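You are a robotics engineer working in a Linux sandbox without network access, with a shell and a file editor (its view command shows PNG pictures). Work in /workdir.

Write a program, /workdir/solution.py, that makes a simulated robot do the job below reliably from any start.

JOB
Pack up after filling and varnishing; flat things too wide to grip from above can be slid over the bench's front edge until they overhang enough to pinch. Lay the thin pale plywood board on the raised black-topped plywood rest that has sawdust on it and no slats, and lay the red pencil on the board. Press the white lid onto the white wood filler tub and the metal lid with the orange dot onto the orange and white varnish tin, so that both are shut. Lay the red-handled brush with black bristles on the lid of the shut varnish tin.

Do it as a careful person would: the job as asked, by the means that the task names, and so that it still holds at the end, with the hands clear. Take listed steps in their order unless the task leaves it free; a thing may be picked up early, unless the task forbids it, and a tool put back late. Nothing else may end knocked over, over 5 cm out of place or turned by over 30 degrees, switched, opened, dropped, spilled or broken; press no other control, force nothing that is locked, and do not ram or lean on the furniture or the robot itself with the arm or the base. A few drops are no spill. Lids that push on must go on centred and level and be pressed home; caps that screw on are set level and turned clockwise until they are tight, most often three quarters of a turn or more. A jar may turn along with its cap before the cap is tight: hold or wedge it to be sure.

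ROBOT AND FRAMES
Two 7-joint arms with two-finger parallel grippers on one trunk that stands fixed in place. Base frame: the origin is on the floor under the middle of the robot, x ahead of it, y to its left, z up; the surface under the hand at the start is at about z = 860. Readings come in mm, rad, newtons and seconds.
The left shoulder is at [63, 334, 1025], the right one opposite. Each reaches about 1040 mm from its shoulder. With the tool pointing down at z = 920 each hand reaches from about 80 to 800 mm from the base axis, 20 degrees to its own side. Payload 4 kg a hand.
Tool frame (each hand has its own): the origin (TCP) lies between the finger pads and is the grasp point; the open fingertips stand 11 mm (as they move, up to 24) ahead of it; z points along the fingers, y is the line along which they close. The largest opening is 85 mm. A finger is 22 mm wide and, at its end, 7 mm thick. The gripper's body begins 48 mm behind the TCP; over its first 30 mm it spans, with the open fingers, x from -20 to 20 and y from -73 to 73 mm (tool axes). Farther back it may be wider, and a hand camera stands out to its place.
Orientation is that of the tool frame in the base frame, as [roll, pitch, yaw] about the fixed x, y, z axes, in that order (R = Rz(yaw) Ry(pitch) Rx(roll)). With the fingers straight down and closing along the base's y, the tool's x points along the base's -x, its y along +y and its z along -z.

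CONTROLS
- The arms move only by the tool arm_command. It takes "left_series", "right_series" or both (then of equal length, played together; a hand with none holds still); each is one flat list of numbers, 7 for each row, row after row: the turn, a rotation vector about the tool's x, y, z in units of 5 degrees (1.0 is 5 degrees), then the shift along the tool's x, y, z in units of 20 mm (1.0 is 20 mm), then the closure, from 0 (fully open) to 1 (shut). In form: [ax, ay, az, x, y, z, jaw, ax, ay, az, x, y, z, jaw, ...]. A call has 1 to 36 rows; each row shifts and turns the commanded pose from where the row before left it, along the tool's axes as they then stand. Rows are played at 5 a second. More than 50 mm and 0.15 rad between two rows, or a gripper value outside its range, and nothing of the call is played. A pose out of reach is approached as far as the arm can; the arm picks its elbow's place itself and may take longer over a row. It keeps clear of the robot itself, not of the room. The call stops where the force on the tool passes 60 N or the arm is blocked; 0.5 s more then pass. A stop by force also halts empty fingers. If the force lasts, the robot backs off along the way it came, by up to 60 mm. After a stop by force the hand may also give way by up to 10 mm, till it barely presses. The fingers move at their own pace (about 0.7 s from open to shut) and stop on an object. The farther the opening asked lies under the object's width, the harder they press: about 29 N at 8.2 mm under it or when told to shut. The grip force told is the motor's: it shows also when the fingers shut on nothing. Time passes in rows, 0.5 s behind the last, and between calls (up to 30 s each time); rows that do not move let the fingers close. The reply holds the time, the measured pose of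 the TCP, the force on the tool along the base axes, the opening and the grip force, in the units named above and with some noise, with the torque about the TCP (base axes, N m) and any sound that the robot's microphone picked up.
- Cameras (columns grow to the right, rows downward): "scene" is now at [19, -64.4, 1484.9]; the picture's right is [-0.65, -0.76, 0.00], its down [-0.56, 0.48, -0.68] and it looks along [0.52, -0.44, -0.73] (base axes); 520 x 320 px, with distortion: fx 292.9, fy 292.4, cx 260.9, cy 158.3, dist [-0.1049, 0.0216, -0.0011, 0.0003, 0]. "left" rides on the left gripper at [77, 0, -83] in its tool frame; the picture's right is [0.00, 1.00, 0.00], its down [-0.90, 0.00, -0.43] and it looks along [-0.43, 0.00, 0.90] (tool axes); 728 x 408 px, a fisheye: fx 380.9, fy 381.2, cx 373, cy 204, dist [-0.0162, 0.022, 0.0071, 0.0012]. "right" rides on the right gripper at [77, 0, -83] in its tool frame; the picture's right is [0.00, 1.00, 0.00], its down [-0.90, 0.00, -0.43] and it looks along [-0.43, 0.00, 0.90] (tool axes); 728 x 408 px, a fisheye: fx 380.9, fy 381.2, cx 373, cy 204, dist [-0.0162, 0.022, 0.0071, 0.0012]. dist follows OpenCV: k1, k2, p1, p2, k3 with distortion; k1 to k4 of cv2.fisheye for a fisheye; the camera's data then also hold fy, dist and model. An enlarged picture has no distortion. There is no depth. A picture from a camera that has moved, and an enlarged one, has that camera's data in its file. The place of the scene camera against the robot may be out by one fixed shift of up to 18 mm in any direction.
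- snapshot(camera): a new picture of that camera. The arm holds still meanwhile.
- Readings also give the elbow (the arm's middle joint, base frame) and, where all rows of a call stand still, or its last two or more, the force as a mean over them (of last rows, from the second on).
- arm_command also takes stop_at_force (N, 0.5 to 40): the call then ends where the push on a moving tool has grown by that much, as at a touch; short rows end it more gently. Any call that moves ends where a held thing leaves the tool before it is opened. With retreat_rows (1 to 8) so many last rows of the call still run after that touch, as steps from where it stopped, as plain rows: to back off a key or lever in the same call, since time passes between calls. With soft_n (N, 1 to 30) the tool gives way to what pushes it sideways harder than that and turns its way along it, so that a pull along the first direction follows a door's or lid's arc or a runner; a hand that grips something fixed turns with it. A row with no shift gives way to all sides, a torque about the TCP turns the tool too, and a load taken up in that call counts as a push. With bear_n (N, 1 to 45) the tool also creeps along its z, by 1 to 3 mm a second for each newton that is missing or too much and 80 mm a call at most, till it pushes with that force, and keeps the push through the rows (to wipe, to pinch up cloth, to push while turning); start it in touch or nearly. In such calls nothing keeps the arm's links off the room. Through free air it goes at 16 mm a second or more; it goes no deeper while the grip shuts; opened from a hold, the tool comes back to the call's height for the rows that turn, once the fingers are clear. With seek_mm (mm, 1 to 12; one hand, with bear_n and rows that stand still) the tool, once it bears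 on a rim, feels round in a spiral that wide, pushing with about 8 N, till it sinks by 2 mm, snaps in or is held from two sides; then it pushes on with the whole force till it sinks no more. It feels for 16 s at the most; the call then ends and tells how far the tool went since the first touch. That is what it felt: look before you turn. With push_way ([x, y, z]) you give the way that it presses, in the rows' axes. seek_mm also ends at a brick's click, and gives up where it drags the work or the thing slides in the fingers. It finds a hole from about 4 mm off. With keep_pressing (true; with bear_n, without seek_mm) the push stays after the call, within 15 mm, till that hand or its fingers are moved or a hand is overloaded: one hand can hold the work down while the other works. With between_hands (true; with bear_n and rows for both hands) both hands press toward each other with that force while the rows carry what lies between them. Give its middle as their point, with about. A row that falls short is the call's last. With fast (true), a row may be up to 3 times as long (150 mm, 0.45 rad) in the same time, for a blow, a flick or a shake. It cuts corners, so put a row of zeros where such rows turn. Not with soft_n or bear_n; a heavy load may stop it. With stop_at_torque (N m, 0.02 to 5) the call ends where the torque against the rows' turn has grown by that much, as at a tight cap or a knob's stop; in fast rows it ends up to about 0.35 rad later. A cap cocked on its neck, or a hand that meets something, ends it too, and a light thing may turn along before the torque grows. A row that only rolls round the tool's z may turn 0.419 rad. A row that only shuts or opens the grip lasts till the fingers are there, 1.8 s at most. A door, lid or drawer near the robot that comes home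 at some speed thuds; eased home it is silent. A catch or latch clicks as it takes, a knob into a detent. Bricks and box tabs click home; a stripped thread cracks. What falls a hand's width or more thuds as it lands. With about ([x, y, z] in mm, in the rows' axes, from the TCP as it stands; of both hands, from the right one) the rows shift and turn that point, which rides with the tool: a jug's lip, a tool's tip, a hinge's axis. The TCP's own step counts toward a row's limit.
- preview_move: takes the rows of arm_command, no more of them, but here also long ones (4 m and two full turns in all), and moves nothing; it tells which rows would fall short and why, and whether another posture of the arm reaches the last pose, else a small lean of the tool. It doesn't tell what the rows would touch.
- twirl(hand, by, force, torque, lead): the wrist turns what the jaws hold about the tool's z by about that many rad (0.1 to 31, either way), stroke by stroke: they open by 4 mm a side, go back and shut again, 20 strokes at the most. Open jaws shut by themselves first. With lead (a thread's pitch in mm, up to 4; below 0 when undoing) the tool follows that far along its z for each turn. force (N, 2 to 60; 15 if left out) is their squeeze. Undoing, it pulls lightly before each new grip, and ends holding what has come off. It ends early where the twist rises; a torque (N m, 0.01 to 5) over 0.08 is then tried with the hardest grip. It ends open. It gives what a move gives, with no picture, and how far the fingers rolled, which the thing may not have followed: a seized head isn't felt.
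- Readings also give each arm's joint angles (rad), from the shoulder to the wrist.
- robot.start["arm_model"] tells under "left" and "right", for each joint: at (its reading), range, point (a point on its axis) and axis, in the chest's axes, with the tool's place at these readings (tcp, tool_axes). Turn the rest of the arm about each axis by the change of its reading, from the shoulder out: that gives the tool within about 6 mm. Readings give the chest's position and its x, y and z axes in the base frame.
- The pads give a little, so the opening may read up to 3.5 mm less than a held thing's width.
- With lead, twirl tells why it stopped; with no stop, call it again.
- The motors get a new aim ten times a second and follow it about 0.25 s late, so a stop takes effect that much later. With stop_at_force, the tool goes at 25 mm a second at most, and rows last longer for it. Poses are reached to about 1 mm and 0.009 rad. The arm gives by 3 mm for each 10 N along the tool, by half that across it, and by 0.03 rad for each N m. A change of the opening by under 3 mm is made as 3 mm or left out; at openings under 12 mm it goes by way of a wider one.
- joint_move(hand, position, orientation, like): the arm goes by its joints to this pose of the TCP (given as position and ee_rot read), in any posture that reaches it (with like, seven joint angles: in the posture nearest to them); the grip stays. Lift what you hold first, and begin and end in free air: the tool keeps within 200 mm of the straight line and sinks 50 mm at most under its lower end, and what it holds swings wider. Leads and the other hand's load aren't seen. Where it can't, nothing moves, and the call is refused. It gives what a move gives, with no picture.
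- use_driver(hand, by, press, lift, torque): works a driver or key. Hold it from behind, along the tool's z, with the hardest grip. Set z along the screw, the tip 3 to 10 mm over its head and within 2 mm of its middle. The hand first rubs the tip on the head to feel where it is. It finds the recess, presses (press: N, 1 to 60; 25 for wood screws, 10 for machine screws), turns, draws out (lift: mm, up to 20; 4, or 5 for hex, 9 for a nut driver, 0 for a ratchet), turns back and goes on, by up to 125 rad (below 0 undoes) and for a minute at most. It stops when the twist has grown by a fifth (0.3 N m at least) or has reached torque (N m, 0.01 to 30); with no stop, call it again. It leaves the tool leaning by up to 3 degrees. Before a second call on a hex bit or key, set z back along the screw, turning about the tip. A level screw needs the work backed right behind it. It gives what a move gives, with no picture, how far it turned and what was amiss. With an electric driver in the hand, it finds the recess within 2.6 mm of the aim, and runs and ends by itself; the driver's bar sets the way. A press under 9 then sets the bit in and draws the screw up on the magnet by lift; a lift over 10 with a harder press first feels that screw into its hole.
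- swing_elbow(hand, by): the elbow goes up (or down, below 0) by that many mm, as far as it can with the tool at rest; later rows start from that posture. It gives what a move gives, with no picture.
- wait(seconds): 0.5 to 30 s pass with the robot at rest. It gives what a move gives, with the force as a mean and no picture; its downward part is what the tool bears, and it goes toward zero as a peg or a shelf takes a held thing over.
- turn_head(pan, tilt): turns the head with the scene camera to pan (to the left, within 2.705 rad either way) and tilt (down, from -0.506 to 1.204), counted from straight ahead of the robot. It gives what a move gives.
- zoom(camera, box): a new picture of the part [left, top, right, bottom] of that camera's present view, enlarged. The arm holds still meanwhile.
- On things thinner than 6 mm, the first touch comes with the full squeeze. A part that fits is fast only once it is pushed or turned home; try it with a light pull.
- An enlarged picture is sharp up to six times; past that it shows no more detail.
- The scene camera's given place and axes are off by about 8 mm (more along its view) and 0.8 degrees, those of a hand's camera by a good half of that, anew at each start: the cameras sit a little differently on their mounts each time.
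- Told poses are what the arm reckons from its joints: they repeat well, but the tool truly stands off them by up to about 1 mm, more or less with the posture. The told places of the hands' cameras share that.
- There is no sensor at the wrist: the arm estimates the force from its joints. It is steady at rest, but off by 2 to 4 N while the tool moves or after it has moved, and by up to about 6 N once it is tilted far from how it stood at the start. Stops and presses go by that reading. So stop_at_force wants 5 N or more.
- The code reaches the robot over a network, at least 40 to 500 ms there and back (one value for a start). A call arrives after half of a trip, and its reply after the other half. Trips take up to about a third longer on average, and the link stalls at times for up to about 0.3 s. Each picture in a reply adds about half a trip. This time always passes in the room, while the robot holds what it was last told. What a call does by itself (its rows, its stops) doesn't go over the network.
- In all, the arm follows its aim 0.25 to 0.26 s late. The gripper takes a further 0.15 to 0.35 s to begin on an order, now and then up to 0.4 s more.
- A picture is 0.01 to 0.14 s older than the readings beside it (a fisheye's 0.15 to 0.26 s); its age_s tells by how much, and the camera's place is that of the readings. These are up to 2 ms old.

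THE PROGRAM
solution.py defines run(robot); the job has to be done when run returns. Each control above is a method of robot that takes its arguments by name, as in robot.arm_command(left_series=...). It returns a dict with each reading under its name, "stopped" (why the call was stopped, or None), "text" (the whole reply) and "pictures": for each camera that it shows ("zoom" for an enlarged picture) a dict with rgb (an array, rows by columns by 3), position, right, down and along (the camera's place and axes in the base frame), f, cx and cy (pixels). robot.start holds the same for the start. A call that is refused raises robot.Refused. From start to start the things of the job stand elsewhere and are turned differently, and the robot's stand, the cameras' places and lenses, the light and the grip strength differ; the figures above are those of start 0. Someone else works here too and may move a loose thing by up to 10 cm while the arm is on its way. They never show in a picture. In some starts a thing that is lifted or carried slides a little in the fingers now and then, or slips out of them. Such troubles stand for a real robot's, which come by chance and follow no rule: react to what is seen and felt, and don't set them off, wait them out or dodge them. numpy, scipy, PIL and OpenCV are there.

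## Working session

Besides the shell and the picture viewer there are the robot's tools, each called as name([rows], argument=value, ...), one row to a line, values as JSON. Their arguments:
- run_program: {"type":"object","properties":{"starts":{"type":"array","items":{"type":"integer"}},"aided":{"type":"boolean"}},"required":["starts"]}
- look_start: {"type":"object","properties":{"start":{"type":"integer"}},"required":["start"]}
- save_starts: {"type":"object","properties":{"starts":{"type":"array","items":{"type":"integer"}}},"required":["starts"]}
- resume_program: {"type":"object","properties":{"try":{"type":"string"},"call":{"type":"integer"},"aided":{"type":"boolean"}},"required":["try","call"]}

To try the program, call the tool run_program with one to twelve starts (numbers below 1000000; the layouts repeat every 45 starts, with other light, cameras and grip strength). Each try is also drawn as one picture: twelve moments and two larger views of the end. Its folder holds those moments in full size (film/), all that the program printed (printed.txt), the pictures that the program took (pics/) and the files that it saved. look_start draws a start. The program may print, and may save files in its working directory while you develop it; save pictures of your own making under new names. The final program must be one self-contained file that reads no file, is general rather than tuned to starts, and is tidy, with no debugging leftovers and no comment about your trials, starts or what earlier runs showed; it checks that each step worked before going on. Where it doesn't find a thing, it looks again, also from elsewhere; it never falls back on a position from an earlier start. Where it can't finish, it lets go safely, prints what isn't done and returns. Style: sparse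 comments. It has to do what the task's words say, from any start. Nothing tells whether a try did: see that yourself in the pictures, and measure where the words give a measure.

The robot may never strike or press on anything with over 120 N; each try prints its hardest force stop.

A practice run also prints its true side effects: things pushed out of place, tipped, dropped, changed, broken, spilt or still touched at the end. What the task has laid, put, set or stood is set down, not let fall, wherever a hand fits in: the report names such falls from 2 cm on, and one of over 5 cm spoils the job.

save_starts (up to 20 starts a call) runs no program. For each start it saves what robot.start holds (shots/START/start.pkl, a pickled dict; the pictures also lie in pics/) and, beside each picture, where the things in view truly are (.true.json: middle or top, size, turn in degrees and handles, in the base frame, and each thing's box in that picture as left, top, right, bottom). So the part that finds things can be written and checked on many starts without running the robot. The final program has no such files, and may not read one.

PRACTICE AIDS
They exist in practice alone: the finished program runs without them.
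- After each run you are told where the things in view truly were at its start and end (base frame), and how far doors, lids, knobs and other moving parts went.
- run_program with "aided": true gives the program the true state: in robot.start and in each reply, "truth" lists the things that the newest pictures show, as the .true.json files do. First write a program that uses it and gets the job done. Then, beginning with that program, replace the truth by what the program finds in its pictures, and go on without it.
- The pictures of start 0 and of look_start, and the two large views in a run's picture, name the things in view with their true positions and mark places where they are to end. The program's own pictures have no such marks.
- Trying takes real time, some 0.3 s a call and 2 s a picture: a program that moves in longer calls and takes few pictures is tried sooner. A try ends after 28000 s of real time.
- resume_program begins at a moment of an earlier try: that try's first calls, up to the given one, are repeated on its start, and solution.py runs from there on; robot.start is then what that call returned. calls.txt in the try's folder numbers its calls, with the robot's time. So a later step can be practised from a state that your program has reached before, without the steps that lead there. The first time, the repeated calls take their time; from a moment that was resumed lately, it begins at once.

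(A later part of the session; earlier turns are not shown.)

```bash
cd /workdir && cat src/c_rig.py
```

```text
class Option:
    """One way to do a step: a hand, the poses that it passes and a cost."""

    def __init__(self, cost, hand, poses, **details):
        self.cost, self.hand, self.poses, self.posture, self.detail = cost, hand, poses, None, None
        self.__dict__.update(details)


def tightness(gap, least, easy):
    """A cost that is 0 from easy up, 1 at least and endless below it."""
    return np.where(gap < least, np.inf, np.clip((easy - gap) / (easy - least), 0, 1) ** 2)


class Rig:
    """Moves the arms, with a model of them to choose postures and clear ways."""

    MAST, HEAD, PLATE_Z = np.array([-50., 0.]), np.array([-20., 0., 1520.]), 740.

    def __init__(self, robot):
        self.robot, self.reading = robot, robot.start
        self.chain = {hand: Chain(robot.start, hand) for hand in HANDS}
        self.aim = {hand: self.pose(hand) for hand in HANDS}
        self.opening = dict.fromkeys(HANDS, 85.)
        self.parking = {hand: self.joints(hand) for hand in HANDS}
        self.random = np.random.default_rng(0)
        self.heard = ''

    def pose(self, hand):
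        return (np.array(self.reading[hand + '_position'], float),
                Rotation.from_euler('xyz', self.reading[hand + '_ee_rot']).as_matrix())

    def joints(self, hand):
        return np.array(self.reading[hand + '_joint angles'], float)

    def width(self, hand):
        return self.reading[hand + '_gripper_width']

    def force(self, hand):
        return np.array(self.reading[hand + '_contact_force'], float)

    def note(self, reply):
        self.reading = reply
        self.heard += str(reply.get('heard', ''))

    def rows(self, hand, poses, step, turn):
        path = dense([self.aim[hand]] + poses, step, turn)
        closure = 1 - self.opening[hand] / 85
        return [[*np.degrees(Rotation.from_matrix(a[1].T @ b[1]).as_rotvec()) / 5, *(b[0] - a[0]) @ a[1] / 20, closure]
                for a, b in zip(path, path[1:])]

    def play(self, hand, poses, step=35., turn=0.11, still=0, **options):
        """Sends the rows for these poses and tells why they were stopped, if they were."""
        rows = self.rows(hand, poses, step, turn) + [[0.] * 6 + [1 - self.opening[hand] / 85]] * still
        for first in range(0, len(rows), 36):
            series = [float(x) for row in rows[first:first + 36] for x in row]
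            self.note(self.robot.arm_command(**{hand + '_series': series}, **options))
            stopped = self.reading['stopped'] or ('out of reach' if 'out of reach' in self.reading['text'] else None)
            if stopped:
                self.aim[hand] = self.pose(hand)
                return stopped
        if 'bear_n' in options:
            self.aim[hand] = shifted(self.pose(hand), -0.3 * options['bear_n'] * EZ)
        elif poses:
            self.aim[hand] = poses[-1]
        return None

    def move(self, hand, poses, step=35., turn=0.11, exact=False, **options):
        """A move through free air."""
        stopped = self.play(hand, poses, step, turn, **options)
        if stopped and 'left the tool' in stopped:
            if self.opening[hand] == 0:
                raise Slipped('it slipped out of the fingers')
            stopped = self.play(hand, poses[-1:], step, turn, **options)
        if stopped:
            raise Trouble(stopped)
        (p, rot), (aim, aim_rot) = self.pose(hand), self.aim[hand]
        miss, swing = p - aim, Rotation.from_matrix(aim_rot.T @ rot).as_rotvec()
        self.aim[hand] = (aim + miss * (1 if norm(miss) > 1.6 else 0.4),
                          aim_rot @ spin(unit(swing), norm(swing) * (1 if norm(swing) > 0.015 else 0.4)))
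        if norm(miss) > 12:
            raise Trouble('the hand did not arrive')
        if exact and norm(miss) > 1.6:
            self.move(hand, poses[-1:])

    def touch(self, hand, by, force=5.):
        """Creeps until the tool meets something and tells whether it did."""
        stopped = self.play(hand, [shifted(self.aim[hand], by)], max(1., norm(by) / 35), stop_at_force=force)
        if stopped and 'left the tool' in stopped and self.opening[hand] == 0:
            raise Slipped('it slipped out of the fingers')
        return bool(stopped) and 'force' in stopped

    def grip(self, hand, opening):
        if opening != self.opening[hand]:
            self.opening[hand] = opening
            self.play(hand, [], still=3)
        return self.width(hand)

    def reaches(self, hand, poses):
        series = [float(x) for row in self.rows(hand, poses, 400., 0.3)[:36] for x in row]
        return not series or 'every row is in reach' in self.robot.preview_move(**{hand + '_series': series})['text']

    def arm_balls(self, hand, q):
        points, _, tcp, tool = self.chain[hand].forward(q)
        spans = ((points[:, 1], points[:, 3], np.linspace(0.25, 1, 6), 52), (points[:, 3], points[:, 5], np.linspace(0.2, 1, 5), 47),
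                 (points[:, 5], tcp, np.array([0.2, 0.4]), 41))
        centres = np.concatenate([a[:, None] + (b - a)[:, None] * t[:, None] for a, b, t, _ in spans], 1)
        return centres, np.concatenate([np.full(len(t), r) for _, _, t, r in spans]), tcp, tool

    def clearance(self, hand, q, solids, other_q, opening=None):
        """For each posture, the gap between the arm (with the hand, given its opening) and all else."""
        other = HANDS[hand == 'left']
        points, radii, tcp, tool = self.arm_balls(hand, q)
        upper_arm = points[:, :6]
        if opening is not None:
            balls = hand_balls(opening)
            points = np.concatenate([points, tcp[:, None] + balls[:, :3] @ tool.transpose(0, 2, 1)], 1)
            radii = np.concatenate([radii, balls[:, 3]])
        gap = np.minimum.reduce([distance(points, solids), norm(points[..., :2] - self.MAST) - 28,
                                 norm(points - self.HEAD) - 115, points[..., 2] - self.PLATE_Z])
        for name in HANDS:
            shoulder = self.chain[name].shoulder
            post = np.hypot(norm(points[..., :2] - shoulder[:2]), np.maximum(points[..., 2] - shoulder[2], 0)) - 58
            first = 6 if name == hand else 0
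            gap[:, first:] = np.minimum(gap, post)[:, first:]
        gap[:, 11:] = np.minimum(gap[:, 11:], norm(points[:, 11:, None] - upper_arm[:, None, ::2]).min(2) - 58)
        others, sizes, other_tcp, other_tool = self.arm_balls(other, other_q)
        others = np.vstack([others[0], other_tcp - 70 * other_tool[:, :, 2]])
        apart = np.sqrt(np.maximum((points ** 2).sum(2)[..., None] - 2 * points @ others.T + (others ** 2).sum(1), 0))
        return (np.minimum(gap, (apart - np.append(sizes, 105)).min(2)) - radii).min(1)

    def in_range(self, hand, pose):
        chain = self.chain[hand]
        return 235 < norm(pose[0] - chain.hand * pose[1][:, 2] - chain.shoulder) < chain.upper + chain.fore - 4

    def rate(self, hand, poses, solids, q=None):
        """Starting postures for these poses, and what each costs in joint range and clearance on the way."""
        chain, other_q = self.chain[hand], self.parking[HANDS[hand == 'left']]
        if not all(self.in_range(hand, pose) for pose in poses):
            return np.empty((0, 7)), np.empty(0)
        first = chain.postures(*poses[0]) if q is None else np.atleast_2d(q)
        q, cost = first, np.zeros(len(first))
        for p, rot in dense(poses):
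            if len(q) == 0:
                break
            before = q
            for _ in range(2):
                _, inverse, error = chain.linearise(q, p, rot)
                q = q + (inverse @ error[..., None])[..., 0]
            here = (tightness(chain.margin(q), 0.04, 0.3) + tightness(self.clearance(hand, q, solids, other_q), 12, 40)
                    + tightness(-np.abs(q - before).max(1), -0.7, -0.3))
            cost = np.maximum(cost, here)
            first, q, cost = (x[np.isfinite(cost)] for x in (first, q, cost))
        return first, cost

    def choose(self, options, solids, tries=60):
        """The options that the arm can follow, best first, each with its starting posture."""
        good = []
        for option in sorted((o for o in options if np.isfinite(o.cost)), key=lambda o: o.cost):
            if len(good) > 2 and (tries <= 0 or option.cost + 0.1 > good[0].cost):
                break
            if option.detail:
                option.detail(option)
            if not np.isfinite(option.cost):
                continue
            q, cost = self.rate(option.hand, option.poses, solids)
            if len(q):
                tries -= 1
                cost = cost + 0.07 * np.abs(q - self.joints(option.hand)).max(1)
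                option.posture, option.cost = q[cost.argmin()], option.cost + cost.min()
                good = sorted(good + [option], key=lambda o: o.cost)
        return good

    def route(self, hand, goal, solids):
        """Postures that lead to the goal with straight, clear moves of the joints."""
        chain, start = self.chain[hand], self.joints(hand)
        other_q, opening = self.joints(HANDS[hand == 'left']), self.width(hand)
        ends = self.clearance(hand, np.array([start, goal]), solids, other_q, opening)

        def free(a, b):
            q = np.linspace(a, b, int(np.abs(b - a).max() / 0.05) + 2)
            wanted = np.minimum(ends[0] - 4 + 40 * np.abs(q - start).max(1), ends[1] - 4 + 40 * np.abs(q - goal).max(1))
            return (self.clearance(hand, q, solids, other_q, opening) >= np.minimum(wanted, 35)).all()

        if free(start, goal):
            return [goal]
        trees = ([(start, [])], [(goal, [goal])])
        for spread in np.repeat([0.2, 0.35, 0.5, 0.7, 1.], 2):
            vias = start + (goal - start) * self.random.random((60, 1)) + self.random.normal(0, spread, (60, 7))
            vias = np.clip(vias, chain.low + 0.15, chain.high - 0.15)
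            vias = vias[self.clearance(hand, vias, solids, other_q, opening) > 45]
            for via in vias[np.argsort(norm(vias - start) + norm(vias - goal))]:
                links = []
                for tree in trees:
                    nearest = sorted(tree[1:], key=lambda node: norm(node[0] - via))[:2]
                    links.append(next((way for q, way in tree[:1] + nearest if free(q, via)), None))
                if links[0] is not None and links[1] is not None:
                    return links[0] + [via] + links[1]
                if links[0] is not None:
                    trees[0].append((via, links[0] + [via]))
                if links[1] is not None:
                    trees[1].append((via, [via] + links[1]))
        raise Trouble(f'no clear way for the {hand} arm')

    def travel(self, hand, goal, solids):
        """Takes the empty hand to a posture, in hops short enough to keep to the checked way."""
        for via in self.route(hand, goal, solids):
            start = self.joints(hand)
            count = int(np.ceil((np.abs(via - start) / [0.8, 0.6, 0.8, 0.8, 1., 1., 3.]).max()))
            for q in np.linspace(start, via, count + 1)[1:]:
                _, _, tcp, tool = self.chain[hand].forward(q)
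                with warnings.catch_warnings():
                    warnings.simplefilter('ignore')
                    angles = Rotation.from_matrix(tool[0]).as_euler('xyz')
                try:
                    self.note(self.robot.joint_move(hand=hand, position=tcp[0].tolist(), orientation=angles.tolist(), like=q.tolist()))
                except self.robot.Refused as refusal:
                    raise Trouble(str(refusal))
                self.aim[hand] = self.pose(hand)
                if self.reading['stopped']:
                    raise Trouble(self.reading['stopped'])

    def park(self, hand, solids):
        if np.abs(self.joints(hand) - self.parking[hand])[:6].max() > 0.15:
            self.travel(hand, np.append(self.parking[hand][:6], np.clip(self.joints(hand)[6], -2.6, 2.6)), solids)

    def begin(self, options, solids, opening):
        """Brings a hand to the first pose of the best option that the arm confirms it can follow."""
        for option in self.choose(options, solids)[:4]:
            self.park(HANDS[option.hand == 'left'], solids)
            try:
                self.travel(option.hand, option.posture, solids)
            except Trouble:
                if self.reading['stopped']:
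                    raise
                continue
            if self.reaches(option.hand, option.poses):
                self.grip(option.hand, opening)
                return option
        raise OutOfReach('no arm reaches there')
```

```bash
cd /workdir && cat src/f_job.py
```

```text
LID_OF = {'tub': 'white lid', 'tin': 'metal lid'}
# How far the middle stays behind the bench's edge for the pinch, and how deep the fingers take the thing.
PINCH = {'board': (83., 28.), 'white lid': (14., 14.), 'metal lid': (17., 15.)}


def lowest_tip(rot, opening):
    """From the TCP to the middle of the fingertips' lowest edge."""
    side = 0. if abs(rot[2, 0]) < 0.05 else -11. * np.sign(rot[2, 0])
    return rot @ [side, 0., tip_length(opening)]


def stances(shoulder, xy):
    """Ways to point the fingers down at a place, with their costs."""
    radial = bearing(xy - shoulder[:2])
    for turn in np.radians(np.arange(-150, 181, 30)):
        yield 0.02 * abs(turn), downward(radial + np.pi + turn)
    for turn, lean in itertools.product(np.radians([0, 25, -25, 50, -50]), (0.45, 0.7, 0.95)):
        yield 0.2 + 0.5 * lean + 0.05 * abs(turn), downward(radial + np.pi + turn, -lean)


class Job(Lookout):
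    def hand_cost(self, poses, opening, solids, least=4., easy=25.):
        return float(tightness(sweep_gap(poses, hand_balls(opening), solids), least, easy))

    def in_the_way(self, way):
        """What a thing would meet when it is slid through these places."""
        points = np.vstack([a.outline() + (b.outline() - a.outline()) * t
                            for a, b in zip(way, way[1:]) for t in np.linspace(0.1, 1, 10)])
        near = [s for s in self.solids(way[0].kind, bench=False) if s.top > way[0].base + 1 and s.base < way[0].top]
        return [s for s in near if s.flat_distance(points).min() < min(7, s.flat_distance(way[0].outline()).min() - 3)]

    def drag(self, way):
        """Presses the fingertips on a thing and slides it through these places."""
        thing = way[0]
        spot = thing.xy + (10 * self.edge.inward if thing.kind in LID_OF.values() else 0)
        opening = {'board': 50., 'brush': 0.5, 'pencil': 0.5}.get(thing.kind, 30.)
        others = [s for s in self.solids(thing.kind) if s.top > thing.top]
        options = []
        for hand in HANDS:
            for cost, rot in stances(self.rig.chain[hand].shoulder, spot):
                on = (at(spot, thing.top) - lowest_tip(rot, opening), rot)
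                slide = [carried(on, thing, place) for place in way]
                poses = [shifted(on, 70 * EZ)] + slide + [shifted(slide[-1], 70 * EZ)]
                cost += self.hand_cost(poses, opening, others) + 0.2 * (hand != self.hand)
                options.append(Option(cost, hand, poses))
        plan = self.begin(options, opening)
        rig, hand = self.rig, plan.hand
        rig.move(hand, [shifted(plan.poses[1], 14 * EZ)])
        if self.has_moved(thing):
            rig.move(hand, plan.poses[:1])
            raise Moved(thing.kind)
        if not rig.touch(hand, -24 * EZ) or abs(rig.pose(hand)[0][2] - plan.poses[1][0][2] + 1) > 5:
            rig.move(hand, plan.poses[:1])
            raise Trouble(f'the fingers did not come down on the {thing.kind}')
        if self.has_moved(thing):
            rig.move(hand, plan.poses[:1])
            raise Moved(thing.kind)
        height, push = rig.aim[hand][0][2], 9. if thing.kind == 'board' else 7.
        slide = [rig.aim[hand]] * 3 + [(at(p, height), rot) for p, rot in plan.poses[2:-1]]
        stopped = rig.play(hand, slide, 6., 0.05, bear_n=push, push_way=(-EZ @ plan.poses[1][1]).tolist())
        rig.move(hand, [shifted(rig.aim[hand], 70 * EZ)], 20.)
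        if stopped:
            raise Trouble(stopped)
        self.things[thing.kind] = way[-1]

    def free_places(self, thing, keep_clear=()):
        """Places on the bench with room round them, nearest first."""
        u, v = np.meshgrid(np.arange(self.bay[0] + 100, self.bay[1] - 80, 25.), np.arange(80, 300, 25.))
        others = self.solids(thing.kind, bench=False) + list(keep_clear)
        places = []
        for xy in self.edge.xy(u.ravel(), v.ravel()):
            for turn in np.radians([0, 45, -45, 90, -90]) if thing.long else [0]:
                place = thing.moved(xy, thing.yaw + turn, BENCH_Z)
                rim = place.outline()
                room = min([s.flat_distance(rim).min() - 45 * (s.top > BENCH_Z + 30) for s in others] + [self.edge.v(rim).min()])
                if room > 18:
                    places.append((norm(xy - thing.xy) / 400 + 0.15 * abs(turn) - min(room, 50) / 100, place))
        places.sort(key=lambda entry: entry[0])
        spread = []
        for cost, place in places:
            if len(spread) < 8 and all(norm(place.xy - p.xy) > 60 or abs(place.yaw - p.yaw) > 0.1 for _, p in spread):
                spread.append((cost, place))
        return spread

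    def set_aside(self, kind, keep_clear=()):
        thing = self.find(kind)
        places = self.free_places(thing, keep_clear)
        if kind in ('pencil', 'brush'):
            try:
                return self.pick_and_lay(thing, places)
            except OutOfReach:
                pass
        for _, place in places:
            if not self.in_the_way([thing, place]):
                return self.drag([thing, place])
        raise Trouble(f'no room to move the {kind}')

    def grasps(self, thing, goals, support):
        opening = 28. if thing.kind == 'pencil' else 44.
        others = [s for s in self.solids(thing.kind) if s.top > thing.base + 1]
        for along, flip, lean in itertools.product((0, 20, -20, 45, -45) if thing.kind == 'pencil' else (-12, -35, -55),
                                                   (0, np.pi), (0, -0.35, 0.35, -0.6, 0.6, -0.85)):
            rot = downward(thing.yaw + flip, lean)
            take = (at(thing.xy + along * thing.axis, thing.base + 1.5) - lowest_tip(rot, opening), rot)
            back = unit(EZ - rot[:, 2])
            cost = 0.4 * abs(lean) + abs(along) / 120 + self.hand_cost([shifted(take, 75 * back), take], opening, others, 3., 20.)
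            if not np.isfinite(cost):
                continue
            for extra, goal in goals:
                lay = carried(take, thing, goal)
                tall = [s for s in self.solids(thing.kind, *support) if s.top > goal.base + 1]
                extra += self.hand_cost([lay, shifted(lay, 60 * EZ)], opening, tall)
                for height in (max(take[0][2], lay[0][2]) + 30, take[0][2] - thing.base + REST_Z + 50):
                    way = [(at(take[0], height), take[1]), (at(lay[0], height), lay[1])]
                    load = np.vstack([load_balls(thing, take), hand_balls(10.)])
                    if np.isfinite(extra) and sweep_gap(way, load, others) > 15:
                        poses = [shifted(take, 75 * back), take] + way + [lay, shifted(lay, 60 * EZ)]
                        yield from (Option(cost + extra + 0.1 * (h != self.hand), h, poses, goal=goal, opening=opening) for h in HANDS)
                        break

    def pick_and_lay(self, thing, goals, support=()):
        """Takes a slim thing from above and lays it at one of the goals, given with their costs."""
        options = list(self.grasps(thing, goals, support))
        plan = self.begin(options, options[0].opening if options else 85.)
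        rig, hand = self.rig, plan.hand
        hover, take, lifted, over, lay, _ = plan.poses
        rig.move(hand, [shifted(take, 0.3 * (hover[0] - take[0]))], 20., exact=True)
        if self.has_moved(thing):
            rig.move(hand, [hover])
            raise Moved(thing.kind)
        rig.move(hand, [shifted(take, 3 * EZ)], 4., stop_at_force=7.)
        rig.touch(hand, -7 * EZ)
        rig.move(hand, [shifted(rig.aim[hand], (25.3 - tip_length(plan.opening)) * EZ)])
        if not (3 < rig.grip(hand, 0.) < (11 if thing.kind == 'pencil' else 40)):
            rig.grip(hand, plan.opening)
            rig.move(hand, [hover])
            raise Trouble(f'the {thing.kind} is not between the fingers')
        self.held = (thing, rig.pose(hand))
        rig.move(hand, [lifted, over], 25., 0.08)
        self.check_grip(thing)
        by = self.support_shift(support)
        rig.move(hand, [shifted(over, by), shifted(lay, by + 14 * EZ)], 15.)
        if not rig.touch(hand, -24 * EZ):
            raise Trouble(f'nothing is under the {thing.kind}')
        rig.grip(hand, min(rig.width(hand) + 16, 85.))
        self.held, self.things[thing.kind] = None, plan.goal.moved(plan.goal.xy + by[:2])
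        rig.move(hand, [shifted(rig.aim[hand], 60 * EZ)], 15.)

    def pinch_pose(self, thing, turn, side):
        inward = self.edge.yaw
        if thing.kind == 'board':
            toward = thing.axis * np.sign(thing.axis @ self.edge.inward)
            tip = thing.xy - (thing.long - PINCH['board'][1]) * toward - 25 * np.sin(turn) * perp(toward)
        else:
            tip = thing.xy - (thing.radius - PINCH[thing.kind][1]) * heading(inward + 0.4 * turn)
        rot = level(inward + turn, side)
        return at(tip, thing.middle[2]) - tip_length(0) * rot[:, 2], rot

    def settings(self, thing, take, support):
        """Places on the support from which the lower finger stays clear of it, with their costs."""
        finger = np.array([[x, 0, tip_length(0) - z] for x in np.linspace(-11, 11, 7) for z in (0, 15, 30)])
        for turn in np.radians(np.arange(-90, 91, 15)):
            goal = thing.moved(support.xy, thing.yaw + turn, support.top)
            p, rot = carried(take, thing, goal)
            points = (p + finger @ rot.T)[:, :2]
            out = unit(points[9] - goal.xy)
            backs = np.arange(0, 130, 0.5)
            clear = support.flat_distance(points + backs[:, None, None] * out).min(1) > (14 if thing.kind == 'board' else 5)
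            if clear.any():
                back = backs[clear.argmax()]
                yield 0.1 * abs(turn) + back / 400, goal.moved(goal.xy + back * out)

    def transfer_poses(self, thing, take, goal, aside, height):
        lay = carried(take, thing, goal)
        up = at(aside, 25.)
        inside = at(aside + (thing.kind != 'board') * 60 * self.edge.inward, 100.)
        return [shifted(take, -45 * take[1][:, 2]), take, shifted(take, 22 * EZ), shifted(take, up), shifted(take, inside),
                (at(take[0] + inside, lay[0][2] + height), take[1]), shifted(lay, height * EZ), shifted(lay, 20 * EZ),
                lay, shifted(lay, -40 * lay[1][:, 2]), shifted(lay, 60 * EZ - 45 * lay[1][:, 2])]

    def transfers(self, thing, support, extra=0., **details):
        """Options to pinch an overhanging thing and set it on the support."""
        others = self.solids(thing.kind)
        beside = [s for s in others if s is not support and s is not self.bench]
        body = hand_balls(36.)
        for turn, side in itertools.product(np.radians(np.arange(-60, 61, 10)), (1, -1)):
            take = self.pinch_pose(thing, turn, side)
            front = [shifted(take, -45 * take[1][:, 2]), take]
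            base = (extra + 0.35 * turn ** 2 + 0.3 * self.hand_cost(front, 10., [self.bench], 2., 8.) + self.hand_cost(front, 36., beside + [support])
                    + float(tightness(sweep_gap(front, body[body[:, 2] < -70], [thing, self.bench]), 5, 20)))
            for hand in HANDS if np.isfinite(base) else ():
                ease = self.rig.rate(hand, [take], others)[1]
                for cost, goal in self.settings(thing, take, support) if len(ease) else ():
                    if self.rig.in_range(hand, carried(take, thing, goal)):
                        yield Option(base + cost + ease.min(), hand, None, goal=goal, **details, detail=functools.partial(
                            self.detail_transfer, thing=thing, take=take, support=support, refund=ease.min()))

    def detail_transfer(self, option, thing, take, support, refund):
        others = self.solids(thing.kind, bench=False)
        beside = [s for s in others if s is not support]
        asides = [a * self.edge.right - b * self.edge.inward for a, b in ((30, 0), (45, 0), (30, 60), (45, 100))]
        best = np.inf
        for k, (aside, height) in enumerate(itertools.product(asides if thing.kind == 'board' else [np.zeros(2)], (65., 100., 135.))):
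            poses = self.transfer_poses(thing, take, option.goal, aside, height)
            cost = (0.05 * k + self.hand_cost(poses[4:7], 8., others + [self.bench], 8.) + self.hand_cost(poses[6:], 40., beside, 5.)
                    + float(tightness(sweep_gap(poses[3:8], load_balls(thing, take), others), 5, 12)))
            if cost < best:
                best, option.poses = cost, poses
            if best < 0.05 * (k + 1):
                break
        option.cost += best - refund

    def slide_to_edge(self, thing, support):
        """Brings a flat thing to where it overhangs and an arm can pinch it."""
        edge, options = self.edge, []
        u, v = edge.u(thing.xy), edge.v(thing.xy)
        straight = thing.yaw - wrap(2 * (thing.yaw - edge.yaw)) / 2 if thing.long else thing.yaw
        for shift in (0, 15, 45, -45, 90, -90, 140, -140):
            end = thing.moved(edge.xy(u + shift, PINCH[thing.kind][0]), straight)
            ways = [[thing, end]] + [[thing, end.moved(edge.xy(*via)), end] for via in ((u + shift, v), (u, PINCH[thing.kind][0] + 25))]
            blocked, way = min(((self.in_the_way(way), way) for way in ways), key=lambda entry: len(entry[0]))
            if all(isinstance(s, Thing) and s.top < BENCH_Z + 30 for s in blocked):
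                options += self.transfers(end, support, abs(shift) / 200 + 1.5 * len(blocked), way=way, blocked=blocked)
        plans = self.rig.choose(options, self.solids(thing.kind))
        if not plans:
            raise OutOfReach(f'no arm can take the {thing.kind} from the edge')
        way = plans[0].way
        if plans[0].blocked:
            lane = [a.moved(a.xy + (b.xy - a.xy) * t) for a, b in zip(way, way[1:]) for t in np.linspace(0, 1, 5)]
            self.set_aside(plans[0].blocked[0].kind, lane)
        else:
            self.drag(way)

    def overhang(self, kind, support):
        wanted = PINCH[kind][0]
        for _ in range(8):
            thing = self.find(kind)
            short = self.edge.v(thing.xy) - wanted
            askew = abs(wrap(2 * (thing.yaw - self.edge.yaw))) / 2 if thing.long else 0
            if short < (8 if kind == 'board' else 2.5) and askew < 0.2:
                return thing
            if short < 15 and askew < 0.2:
                self.drag([thing, thing.moved(thing.xy - (short + 1) * self.edge.inward)])
            else:
                self.slide_to_edge(thing, support)
        raise Trouble(f'the {kind} does not come to the edge')

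    def pinch_and_set(self, kind, support):
        thing = self.overhang(kind, support)
        plan = self.begin(list(self.transfers(thing, support)), 36.)
        rig, hand = self.rig, plan.hand
        rig.move(hand, plan.poses[:1], exact=True)
        rig.move(hand, plan.poses[1:2], 5., stop_at_force=8.)
        if not max(0.5, thing.height - 4) < rig.grip(hand, 0.) < thing.height + 3:
            rig.grip(hand, 36.)
            rig.move(hand, plan.poses[:1])
            raise Trouble(f'the {kind} is not between the fingers')
        self.held = (thing, rig.pose(hand))
        rig.move(hand, plan.poses[2:7], 25., 0.08)
        self.check_grip(thing)
        by = self.support_shift([support.kind] if isinstance(support, Thing) else [])
        over, near, lay, back, away = (shifted(pose, by) for pose in plan.poses[6:])
        rig.move(hand, [over, near], 20., exact=True)
        rig.touch(hand, lay[0] + (0.5 if kind != 'board' else -1) * EZ - rig.aim[hand][0], 6.)
        rig.grip(hand, thing.height + 9)
        rig.grip(hand, 44. if kind == 'white lid' else 30.)
        self.held, self.things[kind] = None, plan.goal.moved(plan.goal.xy + by[:2])
        rig.move(hand, [back], 8.)
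        rig.move(hand, [away])

    def centre_lid(self, lid, pot, overshoot):
        """Pushes the lid over the pot's mouth in the crook of the two fingers."""
        yaw, opening = bearing(pot.xy - lid.xy), lid.radius
        nest = np.sqrt(lid.radius ** 2 - (opening / 2) ** 2)
        start = nest + norm(pot.xy - lid.xy) + 16
        others, options = self.solids(lid.kind, pot.kind), []
        for turn in np.radians([0, 12, -12, 24, -24]):
            ahead = at(heading(yaw + turn), 0.)
            holds = [(0., downward(yaw + turn + np.pi, -np.pi / 2), tip_length(opening), -4.)]
            holds += [(0.2, downward(yaw + turn + flip), 11., tip_length(opening) - 14) for flip in (0, np.pi)]
            for cost, rot, lead, rise in holds:
                home = (at(pot.xy, pot.top + rise) - lead * ahead, rot)
                first, last = shifted(home, -start * ahead), shifted(home, (overshoot - nest) * ahead)
                off = shifted(last, -14 * ahead)
                poses = [shifted(first, 55 * EZ), first, last, off, shifted(off, 55 * EZ)]
                cost += abs(turn) + self.hand_cost(poses, opening, others)
                options += [Option(cost + 0.2 * (hand != self.hand), hand, poses) for hand in HANDS]
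        plan = self.begin(options, opening)
        rig, hand = self.rig, plan.hand
        rig.move(hand, [shifted(plan.poses[1], 25 * EZ)], exact=True)
        rig.move(hand, plan.poses[1:2], 5., stop_at_force=7.)
        rig.play(hand, plan.poses[2:3], 2.5, stop_at_force=10.)
        rig.move(hand, plan.poses[3:4], 3.)
        rig.move(hand, plan.poses[4:])
        self.things[lid.kind] = lid.moved(pot.xy)

    def press_lid(self, lid, pot):
        """Presses on the lid's middle and tells whether it snapped home."""
        options = []
        for hand in HANDS:
            for cost, rot in stances(self.rig.chain[hand].shoulder, lid.xy):
                on = (at(lid.xy, pot.top) - lowest_tip(rot, 20.), rot)
                poses = [shifted(on, 60 * EZ), shifted(on, -8 * EZ)]
                cost += self.hand_cost(poses, 20., self.solids(lid.kind, pot.kind)) + 0.2 * (hand != self.hand)
                options.append(Option(cost, hand, poses))
        plan = self.begin(options, 20.)
        rig, hand = self.rig, plan.hand
        rig.move(hand, [shifted(plan.poses[0], -40 * EZ)], exact=True)
        rig.heard = ''
        if rig.touch(hand, -24 * EZ):
            # The arm yields twice as much along the fingers as across them.
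            fingers = plan.poses[0][1][:, 2]
            rig.play(hand, [shifted(rig.aim[hand], -14 * unit(EZ + fingers[2] * fingers))], 0.4, stop_at_force=32.)
        rig.move(hand, plan.poses[:1], 15.)
        return 'snap' in rig.heard or 'click' in rig.heard

    def lay_board(self):
        board = self.find('board')
        if board.base < REST_Z - 20:
            self.pinch_and_set('board', self.rest)
            board = self.find('board')
        for _ in range(3):
            if board.base < REST_Z - 20:
                raise Trouble('the board is not on the rest')
            if norm(board.xy - self.rest.xy) < 12:
                return
            self.drag([board, board.moved(self.rest.xy)])
            board = self.find('board')
        raise Trouble('the board is not in the middle of the rest')

    def lay_pencil(self):
        board, pencil = self.things['board'], self.find('pencil')
        if pencil.base < REST_Z or board.flat_distance(pencil.outline()).max() > 0:
            first = wrap(2 * (board.yaw - pencil.yaw)) / 2
            turns = [(abs(skew), first + half + skew) for half in (0, np.pi, -np.pi) for skew in (0, 0.25, -0.25, 0.5, -0.5)]
            self.pick_and_lay(pencil, [(0.6 * skew + 0.05 * abs(turn), pencil.moved(board.xy, pencil.yaw + turn, board.top))
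                                       for skew, turn in turns if abs(turn) < 3], ['board'])
            pencil = self.find('pencil')
            if pencil.base < REST_Z or self.things['board'].flat_distance(pencil.outline()).max() > 0:
                raise Trouble('the pencil is not on the board')

    def shut(self, kind):
        pot, lid = self.find(kind), LID_OF[kind]
        self.pinch_and_set(lid, pot)
        pot = self.things[kind]
        self.centre_lid(self.find(lid), pot, 3.5)
        if not self.press_lid(self.find(lid), pot):
            raise Trouble(f'the {lid} did not snap home')

    def lay_brush(self):
        lid, brush = self.find('metal lid'), self.find('brush')
        goals = [(0.05 * abs(turn), brush.moved(lid.xy - 8 * heading(brush.yaw + turn), brush.yaw + turn, lid.top))
                 for turn in np.radians(np.arange(-170, 171, 20))]
        self.pick_and_lay(brush, goals, ['metal lid', 'tin'])
        self.find('brush')
```

```bash
cd /workdir && cat dev/e_truth.py dev/z_run.py dev/z_log.py dev/common.py dev/last.sh
```

```text
CAMERA = np.array([77., 0., -83.])
NAMES={'plywood shim':'board','wood filler tub':'tub','wood varnish tin':'tin','glue brush':'brush','lid':'metal lid','pencil':'pencil','filler tub lid':'white lid'}
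class Lookout:
    def __init__(self, robot):
        self.robot, self.rig = robot, Rig(robot)
        self.things, self.hand, self.held = {}, 'right', None

    def solids(self, *without, bench=True):
        return [self.bench] * bench + self.fixtures + [t for kind, t in self.things.items() if kind not in without]

    def begin(self, options, opening):
        plan = self.rig.begin(options, self.solids(), opening)
        self.hand = plan.hand
        return plan

    def picture(self, camera):
        r=self.robot.snapshot(camera=camera); self.absorb(r['truth']); return r['pictures'][camera]

    def absorb(self, T):
        for t in T:
            if t['name'] in NAMES:
                k=NAMES[t['name']]; b=t['foot_top_z'][0]
                if self.held and self.held[0].kind==k: continue
                self.things[k]=Thing(k,t['centre'],np.radians(t['yaw']),BENCH_Z if b<865 else b)

    def look_at(self, target, away=240., hands=HANDS):
        options, solids = [], self.solids()
        for hand in hands:
            radial = bearing(target - self.rig.chain[hand].shoulder)
            for turn, slant, flip in itertools.product((0, 0.6, -0.6, 1.2, -1.2, 1.8, -1.8), (-0.15, 0.05, 0.3, 0.55, 0.8), (1, 0)):
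                sight = at(np.sin(slant) * heading(radial + turn), -np.cos(slant))
                rot = downward(radial + turn + np.pi * flip, (-slant if flip else slant) - 0.36)
                pose = (target - away * sight - rot @ CAMERA, rot)
                hidden = distance(target - np.outer(np.arange(40, away, 15), sight), solids).min() < 20
                cost = abs(slant) + 0.05 * abs(turn) + hidden + 0.4 * (hand != self.hand)
                options.append(Option(cost + float(tightness(sweep_gap([pose], hand_balls(85.), solids), 15, 40)), hand, [pose]))
        return self.picture(self.begin(options, 85.).hand)

    def find(self, kind):
        t=self.things[kind]
        self.look_at(at(t.xy,t.top), 330. if kind=='board' else 260.)
        return self.things[kind]

    def has_moved(self, thing):
        self.picture(self.hand)
        return norm(self.things[thing.kind].xy-thing.xy)>5

    def check_grip(self, thing):
        self.picture(self.hand)

    def support_shift(self, support):
        return np.zeros(3)

    def survey(self):
        rig=self.rig
        T={t['name']:t for t in self.robot.start['truth']}; self.absorb(T.values())
        r=T['left plywood rest']; yaw=np.radians(r['yaw']+90); o=np.array(r['top'][:2])
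        e=self.edge=Edge(yaw,o@heading(yaw)-135); u0=e.u(o)
        self.bench=e.block(-2000,2000,0,900,BENCH_Z)
        P=np.array([(-195,0),(90,0),(210,100),(210,165),(190,250),(-130,260),(-195,190)],float)
        self.rest=Block(e.xy(P[:,0]+u0,P[:,1]),REST_Z); self.rest.xy=o
        P=np.array([(745,75),(810,0),(1200,0),(1200,260),(755,260)],float)
        self.fixtures=[self.rest,Block(e.xy(P[:,0]+u0,P[:,1]),REST_Z),e.block(u0+825,u0+1300,30,260,1035),e.block(u0-900,u0-215,0,900,1100),e.block(u0-900,u0+20,295,900,1150),e.block(u0,u0+185,270,900,950),e.block(-2000,2000,530,900,1050),e.block(-2000,2000,620,900,2000)]
        self.bay=(u0+210,u0+745)
        for hand,s in zip(HANDS,(1,-1)):
            rig.parking[hand]=np.array([rig.chain[hand].sign[0]*(yaw+s*1.5),0.05,0,1.3,0,1.7,0])
        for hand,spots in (('left',[(0,130),(270,200)]),('right',[(450,230),(720,260)])):
            for u,v in spots:
                self.look_at(at(e.xy(u0+u,v),BENCH_Z),460.,[hand])
            target=at(e.xy(u0+(230 if hand=='left' else 620),120),BENCH_Z+30)
            radial = bearing(target - self.rig.chain[hand].shoulder)
            for yw,lean,away in ((np.pi,-0.75,330),(np.pi+1.4,-0.2,300),(np.pi-1.4,-0.2,300),(np.pi,-0.1,380)):
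                rot=downward(radial+yw,lean); sight=rot@[-0.36,0,0.93]
                try:
                    self.begin([Option(b/100,hand,[(target-away*sight-rot@CAMERA-at(b*heading(radial),0),rot)]) for b in (0,50,100)],85.); self.picture(hand)
                except OutOfReach: print('calib view not reached',hand,yw)


def run(robot):
    job = Job(robot)
    job.survey()
    for name, step in (('board', job.lay_board), ('pencil', job.lay_pencil), ('tub', lambda: job.shut('tub')), ('tin', lambda: job.shut('tin')), ('brush', job.lay_brush)):
        for attempt in range(2):
            try:
                step(); break
            except Moved as e:
                print('MOVED', name, e)
            except Trouble as e:
                print('TROUBLE', name, type(e).__name__, e)
                try:
                    job.held=None
                    job.rig.grip(job.hand,50.); job.rig.move(job.hand,[shifted(job.rig.aim[job.hand],-40*job.rig.aim[job.hand][1][:,2])])
                    job.picture('scene')
                except Trouble: pass
                if not isinstance(e,Slipped): break


# ---- development logging ----
import pickle as _pk, time as _tm, os as _os
np.set_printoptions(precision=1, suppress=True, linewidth=200)
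_log = open('out.txt', 'w', buffering=1)
_N = {'plywood shim':'board','wood filler tub':'tub','wood varnish tin':'tin','glue brush':'brush','lid':'metal lid','pencil':'pencil','filler tub lid':'white lid'}
def LOG(*a): print(*a, file=_log)
def _fmt(x):
    if isinstance(x, Thing): return f'<{x.kind} {x.xy[0]:.1f} {x.xy[1]:.1f} {np.degrees(x.yaw):.0f} z{x.base:.0f}>'
    if isinstance(x, (list, tuple)) and len(x) < 4: return '['+' '.join(map(_fmt, x))+']'
    if isinstance(x, Option): return f'({x.hand} cost {x.cost:.2f} z{x.poses[0][1][:,2]} q{x.posture})'
    if isinstance(x, (float, np.floating)): return f'{x:.1f}'
    if isinstance(x, (str, bool, np.bool_, int, type(None))) or (isinstance(x, np.ndarray) and x.size < 8): return str(x)
    return '.'
class _Spy:
    def __init__(s, robot):
        s.r = robot; s.start = robot.start; s.Refused = robot.Refused; s.n = 0; s.last = {}; s.reading = robot.start
        _os.makedirs('data', exist_ok=True)
    def __getattr__(s, name):
        def call(**kw):
            s.n += 1
            r = getattr(s.r, name)(**kw)
            if 'clock' in r: s.reading = r
            if name == 'preview_move':
                if 'every row' not in r['text']: LOG('   ', s.n, 'PREVIEW', r['text'][:200])
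            elif name == 'arm_command' or (name == 'joint_move' and (r['stopped'] or np.abs(np.subtract(kw['like'], r[kw['hand']+'_joint angles'])).max() > 0.1)):
                h = kw.get('hand') or ('left' if 'left_series' in kw else 'right')
                LOG('   ', s.n, f"{r['clock']:.0f}s", name[0], h[0], np.array(r[h+'_position']), 'F', np.array(r[h+'_contact_force']), 'w', r[h+'_gripper_width'], ' '.join(f'{k[:4]}={v}' for k, v in kw.items() if k in ('bear_n', 'stop_at_force')), (r['stopped'] or '').split(':')[-1][:32], 'HEARD '+str(r['heard']) if 'heard' in r else '', 'OUT OF REACH' if 'out of reach' in r['text'] else '', f"LIKE {np.array(kw['like'])} {np.array(r[h+'_joint angles'])}" if 'like' in kw else '')
            elif 'heard' in r: LOG('   ', s.n, name, 'HEARD', r['heard'])
            for c, p in r.get('pictures', {}).items():
                cv2.imwrite(f'data/{s.n:03d}_{c}.png', p['rgb'][:, :, ::-1])
                _pk.dump(({k: v for k, v in p.items() if k != 'rgb'}, r.get('truth'), {k: v for k, v in s.reading.items() if k.startswith(('left', 'right'))}, list(_stack)), open(f'data/{s.n:03d}_{c}.pkl', 'wb'))
                LOG('   ', s.n, 'PIC', c)
            for t in r.get('truth') or []:
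                if t['name'] in _N:
                    v = (*t['centre'], t.get('yaw'), t.get('tilt'))
                    if s.last.get(t['name']) != v:
                        s.last[t['name']] = v; LOG('        TRUE', _N[t['name']], *[int(a) if a is not None else a for a in v])
            return r
        return call
_stack = []
def _trace(cls, name):
    f = getattr(cls, name, None)
    if f is None: return
    def g(self, *a, **k):
        LOG('>'*(len(_stack)+1), name, *map(_fmt, a)); _stack.append(name+' '+' '.join(map(_fmt, a))); t = _tm.process_time()
        try:
            r = f(self, *a, **k)
        except Trouble as e:
            LOG('!'*len(_stack), name, type(e).__name__, str(e)[:90]); raise
        finally:
            _stack.pop()
        if r is not None: LOG('<'*(len(_stack)+1), name, _fmt(r), f'cpu{_tm.process_time()-t:.1f}')
        return r
    setattr(cls, name, g)
for _n in 'survey calibrate overview find search has_moved in_hand support_shift drag set_aside pick_and_lay slide_to_edge pinch_and_set centre_lid press_lid lay_board lay_pencil shut lay_brush begin recover put_down lid_and_pot'.split(): _trace(Job, _n)
_run = run
def run(robot):
    t = _tm.time()
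    try: _run(_Spy(robot))
    finally: LOG('REAL', round(_tm.time()-t), 'CPU', round(_tm.process_time()))
import json,pickle,numpy as np,cv2
def load_pic(base):
    c=json.load(open(base+'.json'))
    for k in ['position','right','down','along','dist']:
        if k in c: c[k]=np.array(c[k],float)
    c['rgb']=cv2.imread(base+'.png')[:,:,::-1].copy()
    return c
def truth(s):
    T={}
    for c in ['scene','left','right']:
        for t in json.load(open(f'/workdir/shots/{s}/pics/000_{c}.true.json'))['things']: T[t['name']]=t
    return T
def bench(s):
    T=truth(s); a=np.radians(T['left plywood rest']['yaw'])
    return np.array(T['left plywood rest']['top'][:2]),np.array([np.cos(a),np.sin(a)]),np.array([-np.sin(a),np.cos(a)])
def project(c,P):
    d=P-c['position']; x=d@c['right']; y=d@c['down']; z=d@c['along']
    m=c.get('model')
    if m=='fisheye':
        r=np.hypot(x,y)+1e-9; th=np.arctan2(r,z); k=c['dist']; t2=th*th
        td=th*(1+t2*(k[0]+t2*(k[1]+t2*(k[2]+t2*k[3])))); a=x/r*td; b=y/r*td
    else:
        ok=z>1; z=np.maximum(z,1); a=x/z;b=y/z
        if m=='radial':
            k=c['dist']; r2=a*a+b*b; g=1+r2*(k[0]+r2*(k[1]+r2*k[4]))
            a,b=a*g+2*k[2]*a*b+k[3]*(r2+2*a*a),b*g+k[2]*(r2+2*b*b)+2*k[3]*a*b
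        a=np.where(ok,a,1e3)
    return np.stack([c['f']*a+c['cx'],c.get('fy',c['f'])*b+c['cy']],-1)
def ortho(c,B,z,u0,u1,v0,v1,res):
    o,u,v=B
    U,V=np.meshgrid(np.arange(u0,u1,res),np.arange(v1,v0,-res))
    P=np.dstack([o[0]+U*u[0]+V*v[0],o[1]+U*u[1]+V*v[1],np.full(U.shape,z)])
    q=project(c,P).astype(np.float32)
    return cv2.remap(c['rgb'],q[...,0],q[...,1],cv2.INTER_LINEAR)
ls -d /workdir/runs/* | tail -1
```

```bash
cd /workdir && cat src/a_kin.py src/b_world.py
```

```text
import functools
import itertools
import warnings

import cv2
import numpy as np
from scipy import ndimage
from scipy.optimize import least_squares
from scipy.spatial.transform import Rotation

HANDS = ('left', 'right')
BENCH_Z = 860.
EX, EY, EZ = np.eye(3)
DOWN = np.diag([-1., 1., -1.])


def unit(v):
    v = np.asarray(v, float)
    return v / (np.linalg.norm(v, axis=-1, keepdims=True) + 1e-12)


def norm(v):
    return np.linalg.norm(v, axis=-1)


def wrap(a):
    return (a + np.pi) % (2 * np.pi) - np.pi


def heading(a):
    return np.stack([np.cos(a), np.sin(a)], -1)


def bearing(v):
    return np.arctan2(v[..., 1], v[..., 0])


def perp(v):
    return np.stack([-v[..., 1], v[..., 0]], -1)


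def at(xy, z):
    xy = np.asarray(xy, float)[..., :2]
    return np.concatenate([xy, np.broadcast_to(z, xy.shape[:-1])[..., None]], -1)


def spin(axis, angle):
    k = np.cross(np.eye(3), axis)
    a = np.asarray(angle, float)[..., None, None]
    return np.eye(3) + np.sin(a) * k + (1 - np.cos(a)) * (k @ k)


def downward(yaw, lean=0.):
    """Fingers down; the camera side faces away from yaw, and lean tips the fingers toward yaw."""
    return spin(EZ, yaw) @ spin(EY, -lean) @ DOWN


def level(yaw, side):
    """Fingers pointing along yaw and closing vertically; side +1 has the camera on their left."""
    return spin(EZ, yaw) @ np.array([[0., 0., 1.], [side, 0., 0.], [0., side, 0.]])


class Chain:
    """Kinematics of one arm."""

    def __init__(self, start, hand):
        model = start['arm_model'][hand]
        axes, origin = np.array(start['chest axes'], float), np.array(start['chest position'], float)
        self.at = np.array(model['at'])
        self.low, self.high = np.array(model['range']).T
        self.point = np.array(model['point']) @ axes + origin
        self.axis = unit(np.array(model['axis']) @ axes)
        self.tcp = np.array(model['tcp']) @ axes + origin
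        self.tool = (np.array(model['tool_axes']) @ axes).T
        points, axis, tcp, tool = (x[0] for x in self.forward(np.zeros(7)))
        self.sign = np.sign(axis.sum(1))
        self.shoulder = at(points[0], points[1, 2])
        self.upper, self.fore, self.hand = np.diff([points[1, 2], points[3, 2], points[5, 2], tcp[2]])
        self.tool_zero = tool

    def forward(self, q):
        q = np.atleast_2d(q) - self.at
        rot, shift = np.tile(np.eye(3), (len(q), 1, 1)), np.zeros((len(q), 3))
        points, axes = np.empty((2, len(q), 7, 3))
        for j in range(7):
            points[:, j] = rot @ self.point[j] + shift
            axes[:, j] = rot @ self.axis[j]
            rot = rot @ spin(self.axis[j], q[:, j])
            shift = points[:, j] - rot @ self.point[j]
        return points, axes, rot @ self.tcp + shift, rot @ self.tool

    def margin(self, q):
        return np.minimum(q - self.low, self.high - q).min(-1)

    def linearise(self, q, p, rot):
        points, axes, tcp, tool = self.forward(q)
        jac = np.concatenate([np.cross(axes, tcp[:, None] - points) / 300, axes], 2).transpose(0, 2, 1)
        turn = Rotation.from_matrix(rot @ tool.transpose(0, 2, 1)).as_rotvec()
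        inverse = jac.transpose(0, 2, 1) @ np.linalg.inv(jac @ jac.transpose(0, 2, 1) + 1e-4 * np.eye(6))
        return jac, inverse, np.hstack([(p - tcp) / 300, turn])

    def postures(self, p, rot, count=24):
        """Joint angles for a pose, all round the elbow's circle."""
        wrist = p - self.hand * rot[:, 2]
        reach, line = norm(wrist - self.shoulder), unit(wrist - self.shoulder)
        cosine = (reach ** 2 - self.upper ** 2 - self.fore ** 2) / (2 * self.upper * self.fore)
        if abs(cosine) > 0.999:
            return np.empty((0, 7))
        bend = np.arccos(cosine)
        opening = np.arctan2(self.fore * np.sin(bend), self.upper + self.fore * cosine)
        up = unit(EZ - line * line[2])
        upper = spin(line, np.arange(count) * 2 * np.pi / count) @ (np.cos(opening) * line + np.sin(opening) * up)
        hinge = unit(np.cross(upper, line))
        frame = np.stack([np.cross(hinge, upper), hinge, upper], -1)
        rest = (frame @ spin(EY, bend)).transpose(0, 2, 1) @ rot @ self.tool_zero.T

        def zyz(m, s):
            return np.stack([np.arctan2(s * m[:, 1, 2], s * m[:, 0, 2]), s * np.arccos(np.clip(m[:, 2, 2], -1, 1)),
                             np.arctan2(s * m[:, 2, 1], -s * m[:, 2, 0])], 1)

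        q = np.vstack([np.hstack([zyz(frame, a), np.full((count, 1), bend), zyz(rest, b)])
                       for a in (1, -1) for b in (1, -1)]) * self.sign
        q = q[self.margin(q) > -0.05]
        if len(q) == 0:
            return q
        for _ in range(4):
            _, inverse, error = self.linearise(q, p, rot)
            q = q + (inverse @ error[..., None])[..., 0]
        return q[(self.margin(q) > 0) & (norm(error) < 0.01)]


class Trouble(Exception):
    """A step did not go as it should."""


class Slipped(Trouble):
    """The held thing left the fingers."""


class Moved(Trouble):
    """A thing is no longer where it was seen."""


class OutOfReach(Trouble):
    """Neither arm can make the move."""


# Half length and half width of the straight part, rounding radius and height, in mm.
SHAPES = {
    'board': (135., 70., 0., 9.),
    'pencil': (82., 0., 4., 8.),
    'brush': (70., 0., 18., 13.),
    'tub': (0., 0., 40., 113.),
    'tin': (0., 0., 53., 117.),
    'white lid': (0., 0., 44., 9.5),
    'metal lid': (0., 0., 52.5, 3.5),
}
REST_Z = BENCH_Z + 110


class Thing:
    """An upright thing of the job, standing on a surface at the height base."""

    def __init__(self, kind, xy, yaw=0., base=BENCH_Z):
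        self.kind, self.xy, self.yaw, self.base = kind, np.array(xy[:2], float), float(yaw), float(base)
        self.long, self.wide, self.radius, self.height = SHAPES[kind]
        self.top = self.base + self.height
        self.middle = at(self.xy, self.base + self.height / 2)
        self.axis = heading(self.yaw)

    def moved(self, xy=None, yaw=None, base=None):
        return Thing(self.kind, self.xy if xy is None else xy, self.yaw if yaw is None else yaw,
                     self.base if base is None else base)

    def flat_distance(self, xy):
        d = xy - self.xy
        a, b = np.abs(d @ self.axis) - self.long, np.abs(d @ perp(self.axis)) - self.wide
        return np.hypot(np.maximum(a, 0), np.maximum(b, 0)) + np.minimum(np.maximum(a, b), 0) - self.radius

    def outline(self):
        if self.long == 0:
            return self.xy + self.radius * heading(np.arange(24) * np.pi / 12)
        a, b = self.long + self.radius, self.wide + self.radius
        local = [(a * t, b * s) for t in np.linspace(-1, 1, 13) for s in (-1, 1)]
        local += [(a * s, b * t) for t in np.linspace(-1, 1, 7)[1:-1] for s in (-1, 1)]
        return self.xy + np.array(local) @ np.array([self.axis, perp(self.axis)])


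class Block:
    """A convex upright prism."""

    def __init__(self, corners, top, base=0.):
        self.corners = cv2.convexHull(np.float32(corners))[:, 0].astype(float)
        self.top, self.base = top, base
        self.xy = np.array(cv2.minAreaRect(np.float32(corners))[0])
        self.normals = -perp(unit(np.roll(self.corners, -1, 0) - self.corners))
        self.offsets = (self.normals * self.corners).sum(1)

    def flat_distance(self, xy):
        return (xy @ self.normals.T - self.offsets).max(-1)


def distance(points, solids):
    nearest = np.full(points.shape[:-1], 500.)
    for solid in solids:
        flat = solid.flat_distance(points[..., :2])
        upright = np.maximum(points[..., 2] - solid.top, solid.base - points[..., 2])
        outside = np.hypot(np.maximum(flat, 0), np.maximum(upright, 0))
        nearest = np.minimum(nearest, outside + np.minimum(np.maximum(flat, upright), 0))
    return nearest


class Edge:
    """The bench's front edge; u runs along it to the right and v into the bench."""

    def __init__(self, yaw, offset):
        self.yaw, self.offset = yaw, offset
        self.inward = heading(yaw)
        self.right = -perp(self.inward)

    def u(self, xy):
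        return xy[..., :2] @ self.right

    def v(self, xy):
        return xy[..., :2] @ self.inward - self.offset

    def xy(self, u, v):
        return np.multiply.outer(u, self.right) + np.multiply.outer(np.add(v, self.offset), self.inward)

    def block(self, u0, u1, v0, v1, top):
        return Block(self.xy([u0, u1, u1, u0], [v0, v0, v1, v1]), top)


def tip_length(opening):
    return np.interp(opening, [0, 20, 40, 60, 85], [24.3, 24.5, 22.9, 19.2, 11.3])


def hand_balls(opening):
    """The gripper and its cameras as balls (x, y, z, radius) in the tool frame."""
    tip, half, share = tip_length(opening), opening / 2, opening / 85
    knuckle, root = np.array([26 + half, tip - 51]), np.array([55 + 7 * share, -63 - 24 * share])
    quarter = [(7.5, half + 3.5, tip - 3.5, 3.8), (4.5, half + 7, tip - 16, 7.5), (4.5, half + 7, tip - 31, 7.5),
               (11, half + 8, tip - 46, 8.5), (6, *knuckle, 9), (6, *(knuckle + root) / 2, 9), (6, *root, 9),
               (11, 12 + half / 2, -56, 9), (16, 16, -118, 15)]
    balls = [(x * a, y * b, z, r) for x, y, z, r in quarter for a in (1, -1) for b in (1, -1)]
    for s in (1, -1):
        balls += [(0, 20 * s, -88, 19), (-47, 9 * s, -93, 14), (-47, 9 * s, -108, 14), (66, 30 * s, -153, 18)]
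    return np.array(balls + [(80, 0, -98, 21), (66, 0, -153, 18), (0, 0, -150, 38), (0, 0, -195, 38)])


def between(a, b, step, turn):
    """Poses from just after a up to b."""
    swing = Rotation.from_matrix(a[1].T @ b[1]).as_rotvec()
    count = max(1, int(np.ceil(max(norm(b[0] - a[0]) / step, norm(swing) / turn))))
    shares = np.arange(1, count + 1) / count
    turns = a[1] @ spin(unit(swing), norm(swing) * shares)
    return [(a[0] + (b[0] - a[0]) * s, rot) for s, rot in zip(shares, turns)]


def dense(poses, step=25., turn=0.12):
    return poses[:1] + [pose for a, b in zip(poses, poses[1:]) for pose in between(a, b, step, turn)]


def shifted(pose, by):
    return pose[0] + by, pose[1]


def sweep_gap(poses, balls, solids):
    """The least clearance of balls that ride with the tool along these poses."""
    p, rot = (np.array(x) for x in zip(*dense(poses, 10., 0.06)))
    points = p[:, None] + balls[:, :3] @ rot.transpose(0, 2, 1)
    return (distance(points, solids) - balls[:, 3]).min()


def load_balls(thing, pose):
    points = (at(np.vstack([thing.outline(), thing.xy]), thing.middle[2]) - pose[0]) @ pose[1]
    return np.hstack([points, np.full((len(points), 1), thing.height / 2)])


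def carried(pose, thing, goal):
    """Where the tool is once the thing it holds at this pose has been brought to the goal."""
    turn = spin(EZ, goal.yaw - thing.yaw)
    return goal.middle + turn @ (pose[0] - thing.middle), turn @ pose[1]
```

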